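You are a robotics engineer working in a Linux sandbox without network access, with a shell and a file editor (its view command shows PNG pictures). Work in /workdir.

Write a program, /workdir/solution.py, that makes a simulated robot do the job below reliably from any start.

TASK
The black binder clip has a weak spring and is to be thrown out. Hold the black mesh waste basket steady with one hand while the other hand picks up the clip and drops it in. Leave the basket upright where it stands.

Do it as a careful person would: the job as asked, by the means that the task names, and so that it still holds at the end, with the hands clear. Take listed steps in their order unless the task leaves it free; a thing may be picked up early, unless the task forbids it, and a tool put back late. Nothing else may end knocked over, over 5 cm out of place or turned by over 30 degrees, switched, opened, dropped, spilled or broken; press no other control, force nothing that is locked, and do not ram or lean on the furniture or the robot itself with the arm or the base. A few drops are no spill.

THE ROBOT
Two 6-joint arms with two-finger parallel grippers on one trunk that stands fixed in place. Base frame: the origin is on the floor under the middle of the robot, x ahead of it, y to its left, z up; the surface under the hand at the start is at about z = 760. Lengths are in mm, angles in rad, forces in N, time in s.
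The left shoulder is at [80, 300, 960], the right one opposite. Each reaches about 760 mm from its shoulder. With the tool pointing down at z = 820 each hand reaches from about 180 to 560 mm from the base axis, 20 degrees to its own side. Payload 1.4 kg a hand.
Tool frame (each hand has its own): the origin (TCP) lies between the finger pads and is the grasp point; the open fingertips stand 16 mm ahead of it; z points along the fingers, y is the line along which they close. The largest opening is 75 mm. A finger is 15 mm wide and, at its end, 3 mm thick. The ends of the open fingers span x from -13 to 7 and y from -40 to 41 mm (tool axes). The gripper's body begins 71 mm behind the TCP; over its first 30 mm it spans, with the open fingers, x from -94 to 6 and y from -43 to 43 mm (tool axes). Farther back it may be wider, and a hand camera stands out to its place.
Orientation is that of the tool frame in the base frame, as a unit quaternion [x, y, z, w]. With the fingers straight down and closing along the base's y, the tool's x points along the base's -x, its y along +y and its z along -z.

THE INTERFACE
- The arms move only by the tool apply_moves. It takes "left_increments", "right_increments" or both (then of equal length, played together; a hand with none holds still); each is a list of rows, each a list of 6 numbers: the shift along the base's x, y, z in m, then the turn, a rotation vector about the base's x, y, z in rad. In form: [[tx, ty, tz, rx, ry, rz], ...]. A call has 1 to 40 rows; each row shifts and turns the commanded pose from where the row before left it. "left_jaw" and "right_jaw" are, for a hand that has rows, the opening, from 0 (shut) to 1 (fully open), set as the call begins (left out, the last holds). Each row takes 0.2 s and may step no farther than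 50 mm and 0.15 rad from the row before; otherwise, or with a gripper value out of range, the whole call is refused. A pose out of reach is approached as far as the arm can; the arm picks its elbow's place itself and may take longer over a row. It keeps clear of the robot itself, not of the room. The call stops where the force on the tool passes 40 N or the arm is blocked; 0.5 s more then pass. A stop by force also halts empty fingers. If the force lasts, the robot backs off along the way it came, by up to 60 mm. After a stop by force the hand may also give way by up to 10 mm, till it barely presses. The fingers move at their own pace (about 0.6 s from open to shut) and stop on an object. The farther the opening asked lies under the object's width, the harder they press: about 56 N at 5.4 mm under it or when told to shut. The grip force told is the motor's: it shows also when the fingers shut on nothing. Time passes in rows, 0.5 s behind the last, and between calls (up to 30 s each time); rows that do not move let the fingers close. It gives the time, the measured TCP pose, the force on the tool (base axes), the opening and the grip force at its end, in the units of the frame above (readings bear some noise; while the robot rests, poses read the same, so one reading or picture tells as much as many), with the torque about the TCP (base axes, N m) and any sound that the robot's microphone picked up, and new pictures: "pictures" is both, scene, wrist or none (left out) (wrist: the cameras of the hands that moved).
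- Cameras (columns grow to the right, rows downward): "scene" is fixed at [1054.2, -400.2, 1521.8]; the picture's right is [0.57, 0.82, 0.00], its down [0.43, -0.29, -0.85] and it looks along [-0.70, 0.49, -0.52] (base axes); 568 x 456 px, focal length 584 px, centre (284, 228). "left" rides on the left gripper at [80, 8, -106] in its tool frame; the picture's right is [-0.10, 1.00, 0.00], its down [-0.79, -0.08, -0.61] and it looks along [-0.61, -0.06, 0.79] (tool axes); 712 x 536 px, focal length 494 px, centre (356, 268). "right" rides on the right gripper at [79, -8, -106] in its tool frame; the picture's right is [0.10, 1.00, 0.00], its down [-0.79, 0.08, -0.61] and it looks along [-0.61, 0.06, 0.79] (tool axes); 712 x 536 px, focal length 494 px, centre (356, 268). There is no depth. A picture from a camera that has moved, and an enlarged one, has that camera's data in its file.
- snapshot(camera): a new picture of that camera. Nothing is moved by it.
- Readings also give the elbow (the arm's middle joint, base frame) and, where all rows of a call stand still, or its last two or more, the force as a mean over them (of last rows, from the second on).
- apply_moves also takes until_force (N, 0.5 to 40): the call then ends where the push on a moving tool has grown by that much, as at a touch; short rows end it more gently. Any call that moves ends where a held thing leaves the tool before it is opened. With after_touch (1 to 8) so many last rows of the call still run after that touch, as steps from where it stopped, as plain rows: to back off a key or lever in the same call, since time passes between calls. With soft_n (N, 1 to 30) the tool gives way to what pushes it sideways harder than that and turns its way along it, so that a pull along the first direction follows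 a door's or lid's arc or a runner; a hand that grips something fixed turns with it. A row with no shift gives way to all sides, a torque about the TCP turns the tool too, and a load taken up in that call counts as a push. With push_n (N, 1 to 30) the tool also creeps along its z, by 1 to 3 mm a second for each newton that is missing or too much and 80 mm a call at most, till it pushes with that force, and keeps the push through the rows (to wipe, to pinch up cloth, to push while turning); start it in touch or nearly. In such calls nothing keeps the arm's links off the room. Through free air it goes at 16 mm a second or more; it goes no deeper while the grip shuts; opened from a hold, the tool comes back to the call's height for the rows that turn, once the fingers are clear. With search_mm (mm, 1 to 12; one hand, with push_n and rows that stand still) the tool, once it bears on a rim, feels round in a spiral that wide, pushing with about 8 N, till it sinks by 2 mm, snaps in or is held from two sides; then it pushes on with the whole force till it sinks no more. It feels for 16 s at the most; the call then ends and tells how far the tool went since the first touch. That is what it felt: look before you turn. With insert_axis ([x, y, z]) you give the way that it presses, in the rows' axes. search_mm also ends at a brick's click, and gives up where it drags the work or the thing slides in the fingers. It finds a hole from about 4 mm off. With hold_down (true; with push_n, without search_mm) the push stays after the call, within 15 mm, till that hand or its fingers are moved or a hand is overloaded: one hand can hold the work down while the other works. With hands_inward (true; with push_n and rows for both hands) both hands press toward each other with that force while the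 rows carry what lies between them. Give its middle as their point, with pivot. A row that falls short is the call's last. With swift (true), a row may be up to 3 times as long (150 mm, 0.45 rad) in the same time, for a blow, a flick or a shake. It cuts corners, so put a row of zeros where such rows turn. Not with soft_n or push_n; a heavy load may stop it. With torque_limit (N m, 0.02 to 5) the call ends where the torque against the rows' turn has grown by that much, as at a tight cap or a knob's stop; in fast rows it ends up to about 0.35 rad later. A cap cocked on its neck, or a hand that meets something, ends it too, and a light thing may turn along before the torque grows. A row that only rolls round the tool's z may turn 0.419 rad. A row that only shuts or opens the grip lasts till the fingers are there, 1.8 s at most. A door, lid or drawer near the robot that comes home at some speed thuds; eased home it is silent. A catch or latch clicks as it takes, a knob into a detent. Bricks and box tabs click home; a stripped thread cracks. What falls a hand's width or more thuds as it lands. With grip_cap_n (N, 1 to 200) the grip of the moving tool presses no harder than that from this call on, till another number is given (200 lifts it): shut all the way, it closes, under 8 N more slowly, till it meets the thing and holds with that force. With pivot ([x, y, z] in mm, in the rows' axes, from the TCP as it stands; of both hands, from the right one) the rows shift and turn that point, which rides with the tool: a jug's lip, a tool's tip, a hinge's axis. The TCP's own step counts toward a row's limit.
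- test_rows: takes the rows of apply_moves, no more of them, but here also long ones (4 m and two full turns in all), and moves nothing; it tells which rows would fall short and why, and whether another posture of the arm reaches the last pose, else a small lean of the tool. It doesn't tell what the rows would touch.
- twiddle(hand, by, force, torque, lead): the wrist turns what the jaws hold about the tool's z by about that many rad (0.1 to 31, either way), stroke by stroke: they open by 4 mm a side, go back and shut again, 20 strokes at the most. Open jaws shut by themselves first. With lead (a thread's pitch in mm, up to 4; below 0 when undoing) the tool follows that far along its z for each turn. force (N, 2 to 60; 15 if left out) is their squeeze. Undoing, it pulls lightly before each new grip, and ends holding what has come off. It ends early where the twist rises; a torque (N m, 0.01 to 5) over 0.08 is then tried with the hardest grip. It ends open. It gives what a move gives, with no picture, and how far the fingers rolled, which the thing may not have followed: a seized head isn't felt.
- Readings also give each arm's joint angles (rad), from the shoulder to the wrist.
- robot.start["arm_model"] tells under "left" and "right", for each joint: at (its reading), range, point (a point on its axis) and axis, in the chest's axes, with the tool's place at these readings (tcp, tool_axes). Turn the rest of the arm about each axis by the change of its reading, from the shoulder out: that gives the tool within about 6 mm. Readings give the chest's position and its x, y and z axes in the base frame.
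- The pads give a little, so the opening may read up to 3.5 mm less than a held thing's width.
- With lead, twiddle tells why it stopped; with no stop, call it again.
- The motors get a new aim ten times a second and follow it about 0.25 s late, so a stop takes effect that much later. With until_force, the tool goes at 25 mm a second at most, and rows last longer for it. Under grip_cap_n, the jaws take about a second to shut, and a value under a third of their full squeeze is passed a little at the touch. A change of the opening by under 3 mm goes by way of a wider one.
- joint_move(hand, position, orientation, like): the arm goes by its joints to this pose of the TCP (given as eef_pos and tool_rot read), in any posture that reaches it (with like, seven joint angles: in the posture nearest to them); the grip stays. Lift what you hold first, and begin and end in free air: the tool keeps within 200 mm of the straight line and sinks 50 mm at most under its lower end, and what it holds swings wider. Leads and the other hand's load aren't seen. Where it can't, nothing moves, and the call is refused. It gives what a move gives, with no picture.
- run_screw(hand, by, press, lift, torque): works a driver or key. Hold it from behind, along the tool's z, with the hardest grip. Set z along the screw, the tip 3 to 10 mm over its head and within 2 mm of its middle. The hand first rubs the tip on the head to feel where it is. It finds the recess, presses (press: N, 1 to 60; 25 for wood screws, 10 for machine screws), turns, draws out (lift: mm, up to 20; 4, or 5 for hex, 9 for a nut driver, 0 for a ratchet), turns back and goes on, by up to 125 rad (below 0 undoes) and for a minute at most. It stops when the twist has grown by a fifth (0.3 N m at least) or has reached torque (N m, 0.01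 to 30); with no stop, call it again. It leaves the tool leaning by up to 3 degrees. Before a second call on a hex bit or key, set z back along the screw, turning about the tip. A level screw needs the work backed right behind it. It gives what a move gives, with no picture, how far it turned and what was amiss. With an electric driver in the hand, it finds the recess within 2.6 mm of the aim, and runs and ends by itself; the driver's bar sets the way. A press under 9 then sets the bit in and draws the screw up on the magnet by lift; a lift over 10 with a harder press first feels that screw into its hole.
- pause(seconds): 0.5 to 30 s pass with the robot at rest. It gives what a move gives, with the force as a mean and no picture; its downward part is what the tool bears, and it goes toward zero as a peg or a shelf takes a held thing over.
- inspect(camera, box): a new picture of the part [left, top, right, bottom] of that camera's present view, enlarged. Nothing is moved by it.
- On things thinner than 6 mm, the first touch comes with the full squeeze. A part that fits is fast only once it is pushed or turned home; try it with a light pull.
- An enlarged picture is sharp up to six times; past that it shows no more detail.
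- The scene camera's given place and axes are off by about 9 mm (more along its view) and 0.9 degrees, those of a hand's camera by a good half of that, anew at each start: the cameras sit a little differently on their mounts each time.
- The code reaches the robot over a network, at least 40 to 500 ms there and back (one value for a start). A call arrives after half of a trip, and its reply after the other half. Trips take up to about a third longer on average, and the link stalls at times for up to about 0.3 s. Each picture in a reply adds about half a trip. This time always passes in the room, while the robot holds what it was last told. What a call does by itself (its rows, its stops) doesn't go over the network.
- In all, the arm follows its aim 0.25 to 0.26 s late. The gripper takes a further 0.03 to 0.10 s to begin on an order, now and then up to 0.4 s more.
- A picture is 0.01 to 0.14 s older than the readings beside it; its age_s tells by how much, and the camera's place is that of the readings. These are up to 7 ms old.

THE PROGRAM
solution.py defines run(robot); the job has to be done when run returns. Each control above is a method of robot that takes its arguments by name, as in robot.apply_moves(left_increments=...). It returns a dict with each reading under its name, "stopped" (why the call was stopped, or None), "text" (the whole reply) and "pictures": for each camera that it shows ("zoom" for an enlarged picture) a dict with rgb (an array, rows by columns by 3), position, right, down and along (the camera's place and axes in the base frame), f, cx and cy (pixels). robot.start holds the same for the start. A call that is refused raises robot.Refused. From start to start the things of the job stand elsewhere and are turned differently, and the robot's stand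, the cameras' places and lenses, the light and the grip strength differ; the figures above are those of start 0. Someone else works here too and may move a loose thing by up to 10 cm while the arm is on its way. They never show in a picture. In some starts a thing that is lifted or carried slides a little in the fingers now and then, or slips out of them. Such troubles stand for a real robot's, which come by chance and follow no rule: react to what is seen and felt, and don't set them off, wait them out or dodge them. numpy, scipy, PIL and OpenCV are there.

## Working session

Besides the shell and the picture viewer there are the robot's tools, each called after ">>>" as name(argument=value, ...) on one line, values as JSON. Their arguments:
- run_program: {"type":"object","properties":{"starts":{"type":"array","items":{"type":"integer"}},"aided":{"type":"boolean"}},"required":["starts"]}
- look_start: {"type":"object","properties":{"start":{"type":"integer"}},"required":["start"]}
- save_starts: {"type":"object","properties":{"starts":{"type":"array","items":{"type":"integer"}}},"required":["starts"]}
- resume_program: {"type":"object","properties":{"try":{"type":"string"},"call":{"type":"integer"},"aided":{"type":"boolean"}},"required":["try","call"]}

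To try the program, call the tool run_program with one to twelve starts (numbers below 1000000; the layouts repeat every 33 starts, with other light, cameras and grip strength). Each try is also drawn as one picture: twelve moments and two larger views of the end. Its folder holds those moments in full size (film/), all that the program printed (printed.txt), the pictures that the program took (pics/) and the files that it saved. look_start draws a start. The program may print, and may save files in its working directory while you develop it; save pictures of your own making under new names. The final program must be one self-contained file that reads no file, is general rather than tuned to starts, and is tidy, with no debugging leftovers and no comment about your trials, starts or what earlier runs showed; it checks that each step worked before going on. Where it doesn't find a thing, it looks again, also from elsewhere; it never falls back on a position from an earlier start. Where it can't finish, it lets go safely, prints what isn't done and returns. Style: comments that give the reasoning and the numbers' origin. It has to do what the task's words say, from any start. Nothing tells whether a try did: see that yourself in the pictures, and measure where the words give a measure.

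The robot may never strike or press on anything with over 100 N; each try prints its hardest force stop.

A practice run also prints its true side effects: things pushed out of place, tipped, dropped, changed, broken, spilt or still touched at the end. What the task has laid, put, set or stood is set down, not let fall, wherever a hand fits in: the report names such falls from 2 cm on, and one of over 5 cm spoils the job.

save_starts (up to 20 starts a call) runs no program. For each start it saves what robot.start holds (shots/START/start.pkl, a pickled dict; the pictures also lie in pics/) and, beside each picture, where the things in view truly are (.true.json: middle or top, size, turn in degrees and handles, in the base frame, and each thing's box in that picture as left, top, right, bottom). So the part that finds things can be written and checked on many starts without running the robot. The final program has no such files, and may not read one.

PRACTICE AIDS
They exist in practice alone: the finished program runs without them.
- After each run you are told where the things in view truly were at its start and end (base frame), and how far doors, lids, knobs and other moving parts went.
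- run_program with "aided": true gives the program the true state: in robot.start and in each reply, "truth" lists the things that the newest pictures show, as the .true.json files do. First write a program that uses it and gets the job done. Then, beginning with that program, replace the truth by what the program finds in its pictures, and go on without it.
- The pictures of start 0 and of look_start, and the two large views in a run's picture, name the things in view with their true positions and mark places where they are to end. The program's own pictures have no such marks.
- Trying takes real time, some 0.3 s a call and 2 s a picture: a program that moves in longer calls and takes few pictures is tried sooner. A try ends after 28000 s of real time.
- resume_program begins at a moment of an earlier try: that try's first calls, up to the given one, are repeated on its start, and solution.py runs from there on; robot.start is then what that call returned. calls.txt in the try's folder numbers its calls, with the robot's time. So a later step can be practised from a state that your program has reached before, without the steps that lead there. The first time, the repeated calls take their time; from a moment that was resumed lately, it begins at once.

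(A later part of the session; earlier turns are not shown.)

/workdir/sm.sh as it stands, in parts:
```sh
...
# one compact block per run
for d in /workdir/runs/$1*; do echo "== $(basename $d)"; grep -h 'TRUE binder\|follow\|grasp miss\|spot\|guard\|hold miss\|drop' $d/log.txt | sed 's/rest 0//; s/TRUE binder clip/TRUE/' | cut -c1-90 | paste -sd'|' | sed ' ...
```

>>> run_program(starts=[1037,1071,1077,1052,1005,1012,1002,1009], aided=true)

```text
start 1037: the program ran to its end; ended at 144 s after 56 calls; force stops 0; side effects: none; picture: runs/018_start1037/film.png
truly, at the start (base frame, mm): waste paper basket middle [568.0, -40.0, 908.0], turned -135.0 degrees; binder clip middle [618.0, 202.0, 771.0], turned -142.0 degrees; console power button middle [623.0, -336.0, 790.0], slid to -0.0 (shut 0.0, open 1.0); track nine pan knob middle [563.0, 417.0, 678.0], turned to 135.0 degrees (shut 0.0, open 270.0); track six pan knob middle [586.0, 393.0, 678.0], turned to 135.0 degrees (shut 0.0, open 270.0); console eject button middle [683.0, -272.0, 790.0], slid to -0.0 (shut 0.0, open 1.0); track three pan knob middle [608.0, 369.0, 678.0], turned to 135.0 degrees (shut 0.0, open 270.0); track eight pan knob middle [585.0, 438.0, 678.0], turned to 135.0 degrees (shut 0.0, open 270.0); track five pan knob middle [608.0, 415.0, 678.0], turned to 135.0 degrees (shut 0.0, open 270.0); tempo dial middle [667.0, -439.0, 991.0], turned to 135.0 degrees (shut 0.0, open 270.0); top c piano key middle [497.0, 494.0, 645.0], turned to -0.0 degrees (shut 0.0, open 3.0); track two pan knob middle [631.0, 391.0, 678.0], turned to 135.0 degrees (shut 0.0, open 270.0); track seven pan knob middle [607.0, 460.0, 678.0], turned to 135.0 degrees (shut 0.0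, open 270.0); high a sharp piano key middle [540.0, 496.0, 652.0], turned to -0.0 degrees (shut 0.0, open 3.0); high b piano key middle [506.0, 515.0, 645.0], turned to -0.0 degrees (shut 0.0, open 3.0); track four pan knob middle [630.0, 436.0, 678.0], turned to 135.0 degrees (shut 0.0, open 270.0)
truly, at the end (base frame, mm): waste paper basket middle [572.0, -38.0, 908.0], turned -138.0 degrees; binder clip middle [486.0, -32.0, 792.0], turned -58.0 degrees; tempo dial middle [667.0, -439.0, 991.0], turned to 135.0 degrees (shut 0.0, open 270.0); drum click button middle [742.0, -322.0, 967.0], slid to -0.0 (shut 0.0, open 1.0); drum solo button middle [756.0, -335.0, 979.0], slid to -0.0 (shut 0.0, open 1.0); drum undo button middle [763.0, -299.0, 967.0], slid to -0.0 (shut 0.0, open 1.0); drum bass button middle [770.0, -348.0, 990.0], slid to -0.0 (shut 0.0, open 1.0); drum kit button middle [777.0, -312.0, 979.0], slid to -0.0 (shut 0.0, open 1.0); drum erase button middle [784.0, -276.0, 967.0], slid to -0.0 (shut 0.0, open 1.0); drum drums button middle [791.0, -325.0, 990.0], slid to -0.0 (shut 0.0, open 1.0); drum pad seven middle [737.0, -443.0, 1013.0], slid to -0.0 (shut 0.0, open 1.0); drum pad six middle [764.0, -413.0, 1013.0], slid to -0.0 (shut 0.0, open 1.0); drum pad eight middle [710.0, -472.0, 1013.0], slid to -0.0 (shut 0.0, open 1.0); drum hold button middle [798.0, -289.0, 979.0], slid to -0.0 (shut 0.0, open 1.0); drum pad five middle [791.0, -384.0, 1013.0], slid to -0.0 (shut 0.0, open 1.0); drum pad controller middle [795.0, -360.0, 992.0], turned -133.0 degrees
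truly, parts that move: console power button slides from 0 (shut) to 1 (open) mm: -0 at the start, -0 to -0 on the way, -0 at the end; track nine pan knob turns from 0 (shut) to 270 (open) degrees: 135 at the start, 135 to 135 on the way, 135 at the end; track six pan knob turns from 0 (shut) to 270 (open) degrees: 135 at the start, 135 to 135 on the way, 135 at the end; console eject button slides from 0 (shut) to 1 (open) mm: -0 at the start, -0 to -0 on the way, -0 at the end; track three pan knob turns from 0 (shut) to 270 (open) degrees: 135 at the start, 135 to 135 on the way, 135 at the end; track eight pan knob turns from 0 (shut) to 270 (open) degrees: 135 at the start, 135 to 135 on the way, 135 at the end; track five pan knob turns from 0 (shut) to 270 (open) degrees: 135 at the start, 135 to 135 on the way, 135 at the end; tempo dial turns from 0 (shut) to 270 (open) degrees: 135 at the start, 135 to 135 on the way, 135 at the end
The clip is in the basket.

start 1071: the program ran to its end; ended at 112 s after 51 calls; force stops 0; side effects: none; picture: runs/018_start1071/film.png
truly, at the start (base frame, mm): waste paper basket middle [541.0, -67.0, 908.0], turned -135.0 degrees; binder clip middle [595.0, 178.0, 771.0], turned 111.0 degrees; console power button middle [623.0, -336.0, 790.0], slid to -0.0 (shut 0.0, open 1.0); track six pan knob middle [586.0, 393.0, 678.0], turned to 135.0 degrees (shut 0.0, open 270.0); console eject button middle [683.0, -272.0, 790.0], slid to -0.0 (shut 0.0, open 1.0); track three pan knob middle [608.0, 369.0, 678.0], turned to 135.0 degrees (shut 0.0, open 270.0); tempo dial middle [667.0, -439.0, 991.0], turned to 135.0 degrees (shut 0.0, open 270.0); top c piano key middle [497.0, 494.0, 645.0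], turned to -0.0 degrees (shut 0.0, open 3.0); track two pan knob middle [631.0, 391.0, 678.0], turned to 135.0 degrees (shut 0.0, open 270.0); high a sharp piano key middle [540.0, 496.0, 652.0], turned to -0.0 degrees (shut 0.0, open 3.0); high b piano key middle [506.0, 515.0, 645.0], turned to -0.0 degrees (shut 0.0, open 3.0); keyboard right key middle [722.0, 290.0, 778.0], slid to -0.0 (shut 0.0, open 3.0); track one pan knob middle [653.0, 412.0, 678.0], turned to 135.0 degrees (shut 0.0, open 270.0); high g sharp piano key middle [559.0, 514.0, 652.0], turned to -0.0 degrees (shut 0.0, open 3.0); high a piano key middle [524.0, 532.0, 645.0], turned to -0.0 degrees (shut 0.0, open 3.0); drum click button middle [742.0, -322.0, 967.0], slid to -0.0 (shut 0.0, open 1.0)
truly, at the end (base frame, mm): waste paper basket middle [540.0, -68.0, 908.0], turned -133.0 degrees; binder clip middle [488.0, -40.0, 775.0], turned 69.0 degrees; tempo dial middle [667.0, -439.0, 991.0], turned to 135.0 degrees (shut 0.0, open 270.0); drum click button middle [742.0, -322.0, 967.0], slid to -0.0 (shut 0.0, open 1.0); drum solo button middle [756.0, -335.0, 979.0], slid to -0.0 (shut 0.0, open 1.0); drum undo button middle [763.0, -299.0, 967.0], slid to -0.0 (shut 0.0, open 1.0); drum bass button middle [770.0, -348.0, 990.0], slid to -0.0 (shut 0.0, open 1.0); drum kit button middle [777.0, -312.0, 979.0], slid to -0.0 (shut 0.0, open 1.0); drum erase button middle [784.0, -276.0, 967.0], slid to -0.0 (shut 0.0, open 1.0); drum pad seven middle [737.0, -443.0, 1013.0], slid to -0.0 (shut 0.0, open 1.0); drum pad eight middle [710.0, -472.0, 1013.0], slid to -0.0 (shut 0.0, open 1.0); drum drums button middle [791.0, -325.0, 990.0], slid to -0.0 (shut 0.0, open 1.0); drum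 pad six middle [764.0, -413.0, 1013.0], slid to -0.0 (shut 0.0, open 1.0); drum hold button middle [798.0, -289.0, 979.0], slid to -0.0 (shut 0.0, open 1.0); drum stop button middle [805.0, -253.0, 967.0], slid to -0.0 (shut 0.0, open 1.0); drum pad five middle [791.0, -384.0, 1013.0], slid to -0.0 (shut 0.0, open 1.0)
truly, parts that move: console power button slides from 0 (shut) to 1 (open) mm: -0 at the start, -0 to -0 on the way, -0 at the end; track six pan knob turns from 0 (shut) to 270 (open) degrees: 135 at the start, 135 to 135 on the way, 135 at the end; console eject button slides from 0 (shut) to 1 (open) mm: -0 at the start, -0 to -0 on the way, -0 at the end; track three pan knob turns from 0 (shut) to 270 (open) degrees: 135 at the start, 135 to 135 on the way, 135 at the end; tempo dial turns from 0 (shut) to 270 (open) degrees: 135 at the start, 135 to 135 on the way, 135 at the end; top c piano key turns from 0 (shut) to 3 (open) degrees: -0 at the start, -0 to -0 on the way, -0 at the end; track two pan knob turns from 0 (shut) to 270 (open) degrees: 135 at the start, 135 to 135 on the way, 135 at the end; high a sharp piano key turns from 0 (shut) to 3 (open) degrees: -0 at the start, -0 to -0 on the way, -0 at the end
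The clip is in the basket.

start 1077: the program ran to its end; ended at 150 s after 63 calls; force stops 0; side effects: none; picture: runs/018_start1077/film.png
truly, at the start (base frame, mm): waste paper basket middle [474.0, -134.0, 908.0], turned -135.0 degrees; binder clip middle [552.0, 141.0, 771.0], turned -135.0 degrees; track nine pan knob middle [598.0, 452.0, 678.0], turned to 135.0 degrees (shut 0.0, open 270.0); track three pan knob middle [644.0, 405.0, 678.0], turned to 135.0 degrees (shut 0.0, open 270.0); mouse mat middle [520.0, -66.0, 761.0], turned -137.0 degrees; track eight pan knob middle [620.0, 474.0, 678.0], turned to 135.0 degrees (shut 0.0, open 270.0); top c piano key middle [533.0, 530.0, 645.0], turned to -0.0 degrees (shut 0.0, open 3.0); computer mouse middle [581.0, 5.0, 784.0], turned -122.0 degrees; high a sharp piano key middle [575.0, 531.0, 652.0], turned to -0.0 degrees (shut 0.0, open 3.0); high b piano key middle [542.0, 551.0, 645.0], turned to -0.0 degrees (shut 0.0, open 3.0); track seven pan knob middle [643.0, 495.0, 678.0], turned to 135.0 degrees (shut 0.0, open 270.0); keyboard right key middle [757.0, 326.0, 778.0], slid to -0.0 (shut 0.0, open 3.0); left mouse button middle [618.0, -6.0, 788.0], slid to -0.0 (shut 0.0, open 1.0); keyboard down key middle [771.0, 339.0, 778.0], slid to -0.0 (shut 0.0, open 3.0); mouse wheel middle [611.0, -17.0, 789.0], turned to 0.0 degrees (shut 0.0, open 360.0); high a piano key middle [560.0, 567.0, 645.0], turned to -0.0 degrees (shut 0.0, open 3.0)
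truly, at the end (base frame, mm): waste paper basket middle [479.0, -131.0, 908.0], turned -139.0 degrees; binder clip middle [493.0, -192.0, 783.0], turned -88.0 degrees; tempo dial middle [702.0, -403.0, 991.0], turned to 135.0 degrees (shut 0.0, open 270.0); drum pad eight middle [745.0, -437.0, 1013.0], slid to -0.0 (shut 0.0, open 1.0); drum click button middle [777.0, -286.0, 967.0], slid to -0.0 (shut 0.0, open 1.0); drum pad seven middle [772.0, -407.0, 1013.0], slid to -0.0 (shut 0.0, open 1.0); drum solo button middle [791.0, -300.0, 979.0], slid to -0.0 (shut 0.0, open 1.0); drum pad sixteen middle [768.0, -458.0, 1032.0], slid to -0.0 (shut 0.0, open 1.0); drum undo button middle [798.0, -264.0, 967.0], slid to -0.0 (shut 0.0, open 1.0); drum bass button middle [806.0, -313.0, 990.0], slid to -0.0 (shut 0.0, open 1.0); drum pad fifteen middle [796.0, -429.0, 1032.0], slid to -0.0 (shut 0.0, open 1.0); drum kit button middle [812.0, -277.0, 979.0], slid to -0.0 (shut 0.0, open 1.0); foam wedge middle [767.0, -378.0, 963.0], turned -133.0 degrees; drum pad five middle [826.0, -348.0, 1013.0], slid to -0.0 (shut 0.0, open 1.0); drum drums button middle [827.0, -290.0, 990.0], slid to -0.0 (shut 0.0, open 1.0); drum erase button middle [819.0, -241.0, 967.0], slid to -0.0 (shut 0.0, open 1.0)
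truly, parts that move: track nine pan knob turns from 0 (shut) to 270 (open) degrees: 135 at the start, 135 to 135 on the way, 135 at the end; track three pan knob turns from 0 (shut) to 270 (open) degrees: 135 at the start, 135 to 135 on the way, 135 at the end; track eight pan knob turns from 0 (shut) to 270 (open) degrees: 135 at the start, 135 to 135 on the way, 135 at the end; top c piano key turns from 0 (shut) to 3 (open) degrees: -0 at the start, -0 to -0 on the way, -0 at the end; high a sharp piano key turns from 0 (shut) to 3 (open) degrees: -0 at the start, -0 to -0 on the way, -0 at the end; high b piano key turns from 0 (shut) to 3 (open) degrees: -0 at the start, -0 to -0 on the way, -0 at the end; track seven pan knob turns from 0 (shut) to 270 (open) degrees: 135 at the start, 135 to 135 on the way, 135 at the end; keyboard right key slides from 0 (shut) to 3 (open) mm: -0 at the start, -0 to -0 on the way, -0 at the end
The clip is in the basket.

start 1052: the program ran to its end; ended at 119 s after 54 calls; force stops 0; side effects: none; picture: runs/018_start1052/film.png
truly, at the start (base frame, mm): waste paper basket middle [508.0, -171.0, 908.0], turned -135.0 degrees; binder clip middle [585.0, 105.0, 771.0], turned -135.0 degrees; track nine pan knob middle [563.0, 346.0, 678.0], turned to 135.0 degrees (shut 0.0, open 270.0); track six pan knob middle [586.0, 322.0, 678.0], turned to 135.0 degrees (shut 0.0, open 270.0); top c piano key middle [497.0, 424.0, 645.0], turned to -0.0 degrees (shut 0.0, open 3.0); track eight pan knob middle [585.0, 368.0, 678.0], turned to 135.0 degrees (shut 0.0, open 270.0); track three pan knob middle [608.0, 299.0, 678.0], turned to 135.0 degrees (shut 0.0, open 270.0); track five pan knob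 middle [608.0, 344.0, 678.0], turned to 135.0 degrees (shut 0.0, open 270.0); high b piano key middle [506.0, 445.0, 645.0], turned to -0.0 degrees (shut 0.0, open 3.0); high a sharp piano key middle [540.0, 425.0, 652.0], turned to -0.0 degrees (shut 0.0, open 3.0); track seven pan knob middle [607.0, 389.0, 678.0], turned to 135.0 degrees (shut 0.0, open 270.0); track two pan knob middle [631.0, 320.0, 678.0], turned to 135.0 degrees (shut 0.0, open 270.0); high a piano key middle [524.0, 461.0, 645.0], turned to -0.0 degrees (shut 0.0, open 3.0); high g sharp piano key middle [559.0, 443.0, 652.0], turned to -0.0 degrees (shut 0.0, open 3.0); track four pan knob middle [630.0, 365.0, 678.0], turned to 135.0 degrees (shut 0.0, open 270.0); tempo dial middle [667.0, -510.0, 991.0], turned to 135.0 degrees (shut 0.0, open 270.0)
truly, at the end (base frame, mm): waste paper basket middle [503.0, -166.0, 908.0], turned -130.0 degrees; binder clip middle [517.0, -151.0, 775.0], turned -150.0 degrees; tempo dial middle [667.0, -510.0, 991.0], turned to 135.0 degrees (shut 0.0, open 270.0); drum pad eight middle [710.0, -543.0, 1013.0], slid to -0.0 (shut 0.0, open 1.0); drum pad seven middle [737.0, -513.0, 1013.0], slid to -0.0 (shut 0.0, open 1.0); drum click button middle [742.0, -392.0, 967.0], slid to -0.0 (shut 0.0, open 1.0); drum solo button middle [756.0, -406.0, 979.0], slid to -0.0 (shut 0.0, open 1.0); drum pad six middle [764.0, -484.0, 1013.0], slid to -0.0 (shut 0.0, open 1.0); drum bass button middle [770.0, -419.0, 990.0], slid to -0.0 (shut 0.0, open 1.0); drum pad fifteen middle [760.0, -535.0, 1032.0], slid to -0.0 (shut 0.0, open 1.0); drum undo button middle [763.0, -370.0, 967.0], slid to -0.0 (shut 0.0, open 1.0); foam wedge middle [731.0, -484.0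, 963.0], turned -133.0 degrees; drum kit button middle [777.0, -383.0, 979.0], slid to -0.0 (shut 0.0, open 1.0); drum pad five middle [791.0, -455.0, 1013.0], slid to -0.0 (shut 0.0, open 1.0); console power button middle [623.0, -407.0, 790.0], slid to -0.0 (shut 0.0, open 1.0); drum pad fourteen middle [787.0, -506.0, 1032.0], slid to -0.0 (shut 0.0, open 1.0)
truly, parts that move: track nine pan knob turns from 0 (shut) to 270 (open) degrees: 135 at the start, 135 to 135 on the way, 135 at the end; track six pan knob turns from 0 (shut) to 270 (open) degrees: 135 at the start, 135 to 135 on the way, 135 at the end; top c piano key turns from 0 (shut) to 3 (open) degrees: -0 at the start, -0 to -0 on the way, -0 at the end; track eight pan knob turns from 0 (shut) to 270 (open) degrees: 135 at the start, 135 to 135 on the way, 135 at the end; track three pan knob turns from 0 (shut) to 270 (open) degrees: 135 at the start, 135 to 135 on the way, 135 at the end; track five pan knob turns from 0 (shut) to 270 (open) degrees: 135 at the start, 135 to 135 on the way, 135 at the end; high b piano key turns from 0 (shut) to 3 (open) degrees: -0 at the start, -0 to -0 on the way, -0 at the end; high a sharp piano key turns from 0 (shut) to 3 (open) degrees: -0 at the start, -0 to -0 on the way, -0 at the end
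The clip is in the basket.

start 1005: the program ran to its end; ended at 275 s after 121 calls; force stops 0; side effects: none; picture: runs/018_start1005/film.png
truly, at the start (base frame, mm): waste paper basket middle [541.0, -67.0, 908.0], turned -135.0 degrees; binder clip middle [595.0, 178.0, 771.0], turned 111.0 degrees; console power button middle [623.0, -336.0, 790.0], slid to -0.0 (shut 0.0, open 1.0); track six pan knob middle [586.0, 393.0, 678.0], turned to 135.0 degrees (shut 0.0, open 270.0); console eject button middle [683.0, -272.0, 790.0], slid to -0.0 (shut 0.0, open 1.0); track three pan knob middle [608.0, 369.0, 678.0], turned to 135.0 degrees (shut 0.0, open 270.0); track five pan knob middle [608.0, 415.0, 678.0], turned to 135.0 degrees (shut 0.0, open 270.0); tempo dial middle [667.0, -439.0, 991.0], turned to 135.0 degrees (shut 0.0, open 270.0); top c piano key middle [497.0, 494.0, 645.0], turned to -0.0 degrees (shut 0.0, open 3.0); track two pan knob middle [631.0, 391.0, 678.0], turned to 135.0 degrees (shut 0.0, open 270.0); high a sharp piano key middle [540.0, 496.0, 652.0], turned to -0.0 degrees (shut 0.0, open 3.0); high b piano key middle [506.0, 515.0, 645.0], turned to -0.0 degrees (shut 0.0, open 3.0); keyboard right key middle [722.0, 290.0, 778.0], slid to -0.0 (shut 0.0, open 3.0); track one pan knob middle [653.0, 412.0, 678.0], turned to 135.0 degrees (shut 0.0, open 270.0); high g sharp piano key middle [559.0, 514.0, 652.0], turned to -0.0 degrees (shut 0.0, open 3.0); keyboard down key middle [736.0, 303.0, 778.0], slid to -0.0 (shut 0.0, open 3.0)
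truly, at the end (base frame, mm): waste paper basket middle [541.0, -65.0, 908.0], turned -136.0 degrees; binder clip middle [484.0, -37.0, 769.0], turned -98.0 degrees; drum click button middle [742.0, -322.0, 967.0], slid to -0.0 (shut 0.0, open 1.0); drum undo button middle [763.0, -299.0, 967.0], slid to -0.0 (shut 0.0, open 1.0); drum solo button middle [756.0, -335.0, 979.0], slid to -0.0 (shut 0.0, open 1.0); tempo dial middle [667.0, -439.0, 991.0], turned to 135.0 degrees (shut 0.0, open 270.0); drum kit button middle [777.0, -312.0, 979.0], slid to -0.0 (shut 0.0, open 1.0); drum erase button middle [784.0, -276.0, 967.0], slid to -0.0 (shut 0.0, open 1.0); drum bass button middle [770.0, -348.0, 990.0], slid to -0.0 (shut 0.0, open 1.0); drum drums button middle [791.0, -325.0, 990.0], slid to -0.0 (shut 0.0, open 1.0); drum hold button middle [798.0, -289.0, 979.0], slid to -0.0 (shut 0.0, open 1.0); drum stop button middle [805.0, -253.0, 967.0], slid to -0.0 (shut 0.0, open 1.0); drum shift button middle [812.0, -303.0, 990.0], slid to -0.0 (shut 0.0, open 1.0); drum pad six middle [764.0, -413.0, 1013.0], slid to -0.0 (shut 0.0, open 1.0); drum tap button middle [819.0, -267.0, 979.0], slid to -0.0 (shut 0.0, open 1.0); drum pad seven middle [737.0, -443.0, 1013.0], slid to -0.0 (shut 0.0, open 1.0)
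truly, parts that move: console power button slides from 0 (shut) to 1 (open) mm: -0 at the start, -0 to -0 on the way, -0 at the end; track six pan knob turns from 0 (shut) to 270 (open) degrees: 135 at the start, 135 to 135 on the way, 135 at the end; console eject button slides from 0 (shut) to 1 (open) mm: -0 at the start, -0 to -0 on the way, -0 at the end; track three pan knob turns from 0 (shut) to 270 (open) degrees: 135 at the start, 135 to 135 on the way, 135 at the end; track five pan knob turns from 0 (shut) to 270 (open) degrees: 135 at the start, 135 to 135 on the way, 135 at the end; tempo dial turns from 0 (shut) to 270 (open) degrees: 135 at the start, 135 to 135 on the way, 135 at the end; top c piano key turns from 0 (shut) to 3 (open) degrees: -0 at the start, -0 to -0 on the way, -0 at the end; track two pan knob turns from 0 (shut) to 270 (open) degrees: 135 at the start, 135 to 135 on the way, 135 at the end
The clip is in the basket.

start 1012: the program ran to its end; ended at 259 s after 93 calls; force stops 0; side effects: none; picture: runs/018_start1012/film.png
truly, at the start (base frame, mm): waste paper basket middle [462.0, -288.0, 908.0], turned -135.0 degrees; binder clip middle [515.0, -37.0, 771.0], turned -29.0 degrees
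truly, at the end (base frame, mm): waste paper basket middle [464.0, -282.0, 908.0], turned -131.0 degrees; binder clip middle [465.0, -196.0, 792.0], turned -105.0 degrees; computer mouse middle [569.0, -149.0, 784.0], turned -122.0 degrees; left mouse button middle [606.0, -159.0, 788.0], slid to -0.0 (shut 0.0, open 1.0); mouse wheel middle [599.0, -170.0, 789.0], turned to -0.0 degrees (shut 0.0, open 360.0); right mouse button middle [592.0, -182.0, 788.0], slid to -0.0 (shut 0.0, open 1.0); mouse mat middle [507.0, -219.0, 761.0], turned -136.0 degrees; tempo dial middle [737.0, -510.0, 991.0], turned to 135.0 degrees (shut 0.0, open 270.0)
truly, parts that move: tempo dial turns from 0 (shut) to 270 (open) degrees: 135 at the start, 135 to 135 on the way, 135 at the end; drum pad eight slides from 0 (shut) to 1 (open) mm: -0 at the start, -0 to -0 on the way, -0 at the end; drum pad seven slides from 0 (shut) to 1 (open) mm: -0 at the start, -0 to -0 on the way, -0 at the end; right mouse button slides from 0 (shut) to 1 (open) mm: -0 at the start, -0 to -0 on the way, -0 at the end; mouse wheel turns from 0 (shut) to 360 (open) degrees: 0 at the start, 0 to 0 on the way, -0 at the end; drum click button slides from 0 (shut) to 1 (open) mm: -0 at the start, -0 to -0 on the way, -0 at the end; left mouse button slides from 0 (shut) to 1 (open) mm: -0 at the start, -0 to -0 on the way, -0 at the end; drum solo button slides from 0 (shut) to 1 (open) mm: -0 at the start, -0 to -0 on the way, -0 at the end
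The clip is in the basket.

start 1002: the program ran to its end; ended at 197 s after 74 calls; force stops 0; side effects: none; picture: runs/018_start1002/film.png
truly, at the start (base frame, mm): waste paper basket middle [511.0, -100.0, 908.0], turned -135.0 degrees; binder clip middle [588.0, 175.0, 771.0], turned -135.0 degrees; mouse mat middle [556.0, -32.0, 761.0], turned -137.0 degrees; track nine pan knob middle [633.0, 417.0, 678.0], turned to 135.0 degrees (shut 0.0, open 270.0); track six pan knob middle [656.0, 393.0, 678.0], turned to 135.0 degrees (shut 0.0, open 270.0); top c piano key middle [568.0, 494.0, 645.0], turned to -0.0 degrees (shut 0.0, open 3.0); track three pan knob middle [679.0, 369.0, 678.0], turned to 135.0 degrees (shut 0.0, open 270.0); computer mouse middle [618.0, 39.0, 784.0], turned -122.0 degrees; track five pan knob middle [679.0, 415.0, 678.0], turned to 135.0 degrees (shut 0.0, open 270.0); high b piano key middle [577.0, 515.0, 645.0], turned to -0.0 degrees (shut 0.0, open 3.0); console eject button middle [754.0, -272.0, 790.0], slid to -0.0 (shut 0.0, open 1.0); high a sharp piano key middle [611.0, 496.0, 652.0], turned to -0.0 degrees (shut 0.0, open 3.0); track two pan knob middle [701.0, 391.0, 678.0], turned to 135.0 degrees (shut 0.0, open 270.0); tempo dial middle [737.0, -439.0, 991.0], turned to 135.0 degrees (shut 0.0, open 270.0); high a piano key middle [595.0, 532.0, 645.0], turned to -0.0 degrees (shut 0.0, open 3.0); left mouse button middle [655.0, 28.0, 788.0], slid to -0.0 (shut 0.0, open 1.0)
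truly, at the end (base frame, mm): waste paper basket middle [512.0, -99.0, 908.0], turned -134.0 degrees; tempo dial middle [737.0, -439.0, 991.0], turned to 135.0 degrees (shut 0.0, open 270.0); drum click button middle [812.0, -322.0, 967.0], slid to -0.0 (shut 0.0, open 1.0); drum solo button middle [827.0, -335.0, 979.0], slid to -0.0 (shut 0.0, open 1.0); drum undo button middle [833.0, -299.0, 967.0], slid to -0.0 (shut 0.0, open 1.0); drum pad eight middle [780.0, -472.0, 1013.0], slid to -0.0 (shut 0.0, open 1.0); drum bass button middle [841.0, -348.0, 990.0], slid to -0.0 (shut 0.0, open 1.0); drum kit button middle [848.0, -312.0, 979.0], slid to -0.0 (shut 0.0, open 1.0); drum pad seven middle [808.0, -443.0, 1013.0], slid to -0.0 (shut 0.0, open 1.0); drum erase button middle [854.0, -276.0, 967.0], slid to -0.0 (shut 0.0, open 1.0); drum pad six middle [835.0, -413.0, 1013.0], slid to -0.0 (shut 0.0, open 1.0); drum drums button middle [862.0, -325.0, 990.0], slid to -0.0 (shut 0.0, open 1.0); mouse mat middle [556.0, -32.0, 761.0], turned -137.0 degrees; drum hold button middle [869.0, -289.0, 979.0], slid to -0.0 (shut 0.0, open 1.0); drum pad sixteen middle [804.0, -494.0, 1032.0], slid to -0.0 (shut 0.0, open 1.0); drum pad five middle [862.0, -384.0, 1013.0], slid to -0.0 (shut 0.0, open 1.0)
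truly, parts that move: track nine pan knob turns from 0 (shut) to 270 (open) degrees: 135 at the start, 135 to 135 on the way, 135 at the end; track six pan knob turns from 0 (shut) to 270 (open) degrees: 135 at the start, 135 to 135 on the way, 135 at the end; top c piano key turns from 0 (shut) to 3 (open) degrees: -0 at the start, -0 to -0 on the way, -0 at the end; track three pan knob turns from 0 (shut) to 270 (open) degrees: 135 at the start, 135 to 135 on the way, 135 at the end; track five pan knob turns from 0 (shut) to 270 (open) degrees: 135 at the start, 135 to 135 on the way, 135 at the end; high b piano key turns from 0 (shut) to 3 (open) degrees: -0 at the start, -0 to -0 on the way, -0 at the end; console eject button slides from 0 (shut) to 1 (open) mm: -0 at the start, -0 to -0 on the way, -0 at the end; high a sharp piano key turns from 0 (shut) to 3 (open) degrees: -0 at the start, -0 to -0 on the way, -0 at the end
Not done: the clip is not in the basket, because the clip lies where the hand cannot reach it

start 1009: the program ran to its end; ended at 122 s after 55 calls; force stops 0; side effects: none; picture: runs/018_start1009/film.png
truly, at the start (base frame, mm): waste paper basket middle [441.0, -238.0, 908.0], turned -135.0 degrees; binder clip middle [519.0, 38.0, 771.0], turned -135.0 degrees
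truly, at the end (base frame, mm): waste paper basket middle [442.0, -238.0, 908.0], turned -134.0 degrees; binder clip middle [455.0, -219.0, 775.0], turned -134.0 degrees; tempo dial middle [702.0, -474.0, 991.0], turned to 135.0 degrees (shut 0.0, open 270.0); drum pad eight middle [745.0, -507.0, 1013.0], slid to -0.0 (shut 0.0, open 1.0); mouse mat middle [487.0, -169.0, 761.0], turned -136.0 degrees; drum pad seven middle [772.0, -478.0, 1013.0], slid to -0.0 (shut 0.0, open 1.0); computer mouse middle [549.0, -98.0, 784.0], turned -122.0 degrees; right mouse button middle [571.0, -132.0, 788.0], slid to -0.0 (shut 0.0, open 1.0); drum click button middle [777.0, -357.0, 967.0], slid to -0.0 (shut 0.0, open 1.0); mouse wheel middle [579.0, -120.0, 789.0], turned to 0.0 degrees (shut 0.0, open 360.0); drum pad sixteen middle [768.0, -529.0, 1032.0], slid to -0.0 (shut 0.0, open 1.0); left mouse button middle [586.0, -109.0, 788.0], slid to -0.0 (shut 0.0, open 1.0); drum solo button middle [791.0, -370.0, 979.0], slid to -0.0 (shut 0.0, open 1.0); drum pad six middle [799.0, -449.0, 1013.0], slid to -0.0 (shut 0.0, open 1.0); drum bass button middle [806.0, -383.0, 990.0], slid to -0.0 (shut 0.0, open 1.0); drum pad fifteen middle [796.0, -500.0, 1032.0], slid to -0.0 (shut 0.0, open 1.0)
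truly, parts that move: console power button slides from 0 (shut) to 1 (open) mm: -0 at the start, -0 to -0 on the way, -0 at the end; right mouse button slides from 0 (shut) to 1 (open) mm: -0 at the start, -0 to -0 on the way, -0 at the end; mouse wheel turns from 0 (shut) to 360 (open) degrees: 0 at the start, 0 to 0 on the way, 0 at the end; console eject button slides from 0 (shut) to 1 (open) mm: -0 at the start, -0 to -0 on the way, -0 at the end; left mouse button slides from 0 (shut) to 1 (open) mm: -0 at the start, -0 to -0 on the way, -0 at the end; tempo dial turns from 0 (shut) to 270 (open) degrees: 135 at the start, 135 to 135 on the way, 135 at the end; drum pad eight slides from 0 (shut) to 1 (open) mm: -0 at the start, -0 to -0 on the way, -0 at the end; drum pad seven slides from 0 (shut) to 1 (open) mm: -0 at the start, -0 to -0 on the way, -0 at the end
The clip is in the basket.
```

```bash
cd /workdir && for s in 1002 1012; do echo == $s; sed -n '/TEST SLIP/,$p' runs/018_start$s/log.txt | sed 's/lag.*gap/gap/; s/F \[[^]]*\]//' | grep -v 'n=1 d=\[0. 0. 0.\]\|shift' | cut -c1-150; done
```

```text
== 1002
TEST SLIP at row 3 of 22
  t=53.8 l n=3 d=[  1.9 -16.6  40.5]  -> [556.5 189.2 917.4] gap 30.9   
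  t=54.7 l n=2 d=[  2.8 -15.5  42.6] jaw=0.49 -> [559.8 173.9 957.8] gap 36.9   ['heard: thud']
  t=56.1 l n=2 d=[0. 0. 0.] res=scene jaw=0.0 -> [560.3 174.1 958.9] gap 0.0   ['heard: thud']
  TRUE waste paper basket [512.0, -98.0, 909.0] -134.0 1
  TRUE binder clip [572.0, 397.0, 612.0] 172.0 166
  t=57.3 l n=3 d=[0. 0. 0.] p_n=200 jaw=0.0 -> [560.3 174.1 958.9] gap 0.0   
  t=59.7 l n=3 d=[0. 0. 0.] jaw=0.6 -> [560.3 174.9 958.5] gap 44.7   
spot left 0.46 #7 [606.2  76.5 764.5] yaw 163 rest 2 q 0.37
spot None 0.80 #8 [461.6 178.5 764.7] yaw 245 rest 2 q 0.48
spot None 0.72 #9 [ 548.1 -281.6  761.8] yaw 76 rest 2 q 0.47
spot None 0.69 #10 [ 636.6 -449.4  759.2] yaw 269 rest 0 q 0.44
  t=79.3 l n=9 d=[-100.4  100.    18.1] jaw=1.0 -> [461.8 273.5 979.5] gap 74.7   
spot left 0.46 #11 [603.9  76.6 771.1] yaw 164 rest 2 q 0.39
  TRUE waste paper basket [512.0, -98.0, 909.0] -134.0 0
spot None 0.79 #12 [461.7 178.5 764.4] yaw 245 rest 2 q 0.36
spot None 0.72 #13 [ 551.  -263.2  761.3] yaw 66 rest 1 q 0.44
spot None 0.69 #14 [ 636.9 -448.6  760.1] yaw 268 rest 0 q 0.44
  t=100.6 l n=7 d=[-28.4   9.3   0.8] jaw=1.0 -> [433.3 282.2 982.2] gap 74.7   
spot left 0.47 #15 [606.1  73.7 770.1] yaw 165 rest 2 q 0.39
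spot None 0.77 #16 [461.8 178.6 764.7] yaw 244 rest 2 q 0.36
spot None 0.73 #17 [ 549.  -279.7  764.5] yaw 76 rest 2 q 0.45
spot None 0.69 #18 [ 638.1 -447.8  759. ] yaw 313 rest 1 q 0.43
  t=122.4 l n=10 d=[-113.3 -139.7  -16.7] jaw=1.0 -> [320.9 142.1 970.1] gap 74.7   
spot None 0.79 #19 [460.8 178.7 763.8] yaw 247 rest 2 q 0.36
spot None 0.73 #20 [ 550.  -269.7  761.2] yaw 251 rest 2 q 0.40
spot None 0.69 #21 [ 637.  -448.4  760.4] yaw 269 rest 0 q 0.44
  t=144.3 l n=15 d=[230.9  78.2 -27.4] jaw=1.0 -> [547.6 220.8 942.9] gap 74.7   
spot left 0.55 #22 [647.7  48.9 758.2] yaw 216 rest 3 q 0.45
spot left 0.42 #23 [609.4  72.3 761.3] yaw 154 rest 0 q 0.39
spot None 0.72 #24 [352.9 297.9 759.6] yaw 202 rest 3 q 0.37
spot None 0.72 #25 [ 550.3 -264.1  759.3] yaw 66 rest 1 q 0.46
spot None 0.69 #26 [473.4 120.2 768.2] yaw 136 rest 3 q 0.43
spot None 0.73 #27 [ 549.4 -273.9  766.8] yaw 255 rest 2 q 0.45
spot None 0.70 #28 [353.1 298.  759.3] yaw 202 rest 3 q 0.37
spot None 0.69 #29 [473.5 120.4 766.8] yaw 136 rest 3 q 0.43
  t=183.7 l n=21 d=[-327.6 -336.9   -0. ] jaw=1.0 -> [ 221.  -111.6  943.3] gap 74.7   
spot left 0.71 #30 [ 334.1 -407.6  765.8] yaw 198 rest 3 q 0.68
grasp [-35. -39. -15.] room 8 height 6 spare -49 cost inf
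  t=191.5 l n=8 d=[-30.  60.  60.]  -> [192.9 -59.4 999.7] gap 74.7   
  t=193.0 r n=3 d=[0. 0. 0.] jaw=1.0 -> [ 498.3 -226.3 1038. ] gap 75.0   
  t=195.6 r n=10 d=[ 0.   0.  85.8]  -> [ 496.9 -227.3 1123.8] gap 75.0   
  t=197.3 r n=6 d=[-30.   0.  30.]  -> [ 470.8 -226.6 1145.7] gap 75.0   
== 1012
TEST SLIP at row 28 of 33
  t=80.5 l n=28 d=[ -29.6 -142.4  244.9]  -> [ 458.9 -185.2 1120.8] gap 31.5   
  t=81.5 l n=2 d=[-21.8 -34.5 -11.4] jaw=0.5 -> [ 438.5 -221.  1111.8] gap 37.2   ['heard: thud']
  t=82.8 l n=2 d=[0. 0. 0.] res=scene jaw=0.0 -> [ 438.1 -221.7 1108.7] gap 0.0   
  TRUE binder clip [466.0, -198.0, 792.0] -106.0 97
  t=84.1 l n=3 d=[0. 0. 0.] p_n=200 jaw=0.0 -> [ 438.  -221.7 1108.6] gap 0.0   
  t=85.5 l n=3 d=[0. 0. 0.] jaw=0.6 -> [ 438.2 -222.6 1108.9] gap 44.8   
  TRUE waste paper basket [465.0, -283.0, 908.0] -132.0 0
spot None 0.73 #12 [ 132.  -487.5  764.8] yaw 137 rest 3 q 0.50
spot None 0.72 #13 [  45.5 -244.9  757. ] yaw 284 rest 2 q 0.34
spot None 0.71 #14 [ 455.8 -228.8  762.9] yaw 72 rest 0 q 0.44
  t=107.2 l n=15 d=[ -95.7  170.2 -165. ] jaw=1.0 -> [341.  -54.2 939. ] gap 74.9   
spot left 0.48 #15 [ 564.3 -112.6  771.3] yaw 332 rest 2 q 0.37
spot left 0.43 #16 [ 255.7 -252.5  753.5] yaw 64 rest 1 q 0.39
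  TRUE waste paper basket [464.0, -283.0, 908.0] -132.0 0
  TRUE binder clip [466.0, -197.0, 792.0] -106.0 97
spot None 0.68 #17 [ 455.2 -228.6  762.5] yaw 71 rest 0 q 0.45
spot None 0.65 #18 [ 131.5 -488.5  763.2] yaw 155 rest 3 q 0.41
spot None 0.63 #19 [ 593.9 -573.3  758.3] yaw 311 rest 1 q 0.40
  t=133.2 l n=11 d=[ 87.  169.5  48.5] jaw=1.0 -> [425.5 113.8 991.8] gap 74.9   
spot left 0.45 #20 [ 553.2 -105.4  768.6] yaw 152 rest 0 q 0.35
  TRUE waste paper basket [464.0, -283.0, 908.0] -131.0 0
  TRUE binder clip [465.0, -197.0, 792.0] -106.0 97
spot None 0.72 #21 [ 455.6 -228.   763.5] yaw 72 rest 0 q 0.46
spot None 0.67 #22 [ 130.5 -485.8  759.2] yaw 242 rest 3 q 0.43
spot None 0.63 #23 [ 107.3 -503.3  760. ] yaw 29 rest 3 q 0.48
  t=156.0 l n=9 d=[-147.3  -71.3   -0. ] jaw=1.0 -> [282.   44.1 986.6] gap 74.9   
spot left 0.55 #24 [ 239.8 -270.8  768.3] yaw 83 rest 2 q 0.43
  TRUE binder clip [465.0, -197.0, 792.0] -105.0 97
spot None 0.65 #25 [ 455.4 -228.   763.3] yaw 73 rest 0 q 0.48
spot None 0.63 #26 [ 109.5 -501.7  762.5] yaw 29 rest 3 q 0.47
spot None 0.63 #27 [ 594.2 -572.8  758.9] yaw 311 rest 1 q 0.40
  t=178.2 l n=13 d=[230.9  -4.2 -44. ] jaw=1.0 -> [509.4  39.5 948.8] gap 74.9   
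spot left 0.52 #28 [ 601.1 -136.4  758.3] yaw 215 rest 3 q 0.36
spot left 0.43 #29 [ 557.2 -104.7  767. ] yaw 336 rest 1 q 0.35
  TRUE waste paper basket [464.0, -282.0, 908.0] -131.0 0
spot None 0.63 #30 [ 455.8 -227.4  764.5] yaw 72 rest 0 q 0.44
spot None 0.62 #31 [298.6  58.2 758.8] yaw 1 rest 2 q 0.44
spot None 0.61 #32 [ 241.4 -662.3  765.2] yaw 175 rest 2 q 0.47
spot None 0.63 #33 [ 454.9 -228.2  762.3] yaw 73 rest 0 q 0.47
spot None 0.61 #34 [ 241.8 -662.7  764.7] yaw 174 rest 2 q 0.46
spot None 0.60 #35 [299.4  58.2 758.6] yaw 1 rest 2 q 0.44
  TRUE binder clip [465.0, -196.0, 792.0] -105.0 97
spot None 0.63 #36 [ 109.7 -501.5  762.6] yaw 29 rest 3 q 0.48
spot None 0.61 #37 [ 455.  -227.7  763. ] yaw 72 rest 0 q 0.46
spot None 0.61 #38 [ 240.1 -661.3  766. ] yaw 175 rest 2 q 0.46
spot None 0.63 #39 [ 453.4 -228.7  760.1] yaw 73 rest 0 q 0.47
spot None 0.61 #40 [ 243.7 -664.2  762.6] yaw 178 rest 2 q 0.46
spot None 0.59 #41 [301.   59.2 759. ] yaw 181 rest 2 q 0.39
  t=252.3 l n=4 d=[0. 0. 0.]  -> [511.1  39.5 948.3] gap 74.9   
  t=254.0 r n=3 d=[0. 0. 0.] jaw=1.0 -> [ 411.4 -395.6 1042.3] gap 74.9   
  t=256.6 r n=10 d=[ 0.   0.  85.2]  -> [ 409.5 -395.3 1125.2] gap 74.9   
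  t=259.2 r n=10 d=[-90. -90.   0.]  -> [ 321.  -486.2 1123.3] gap 74.9   
```

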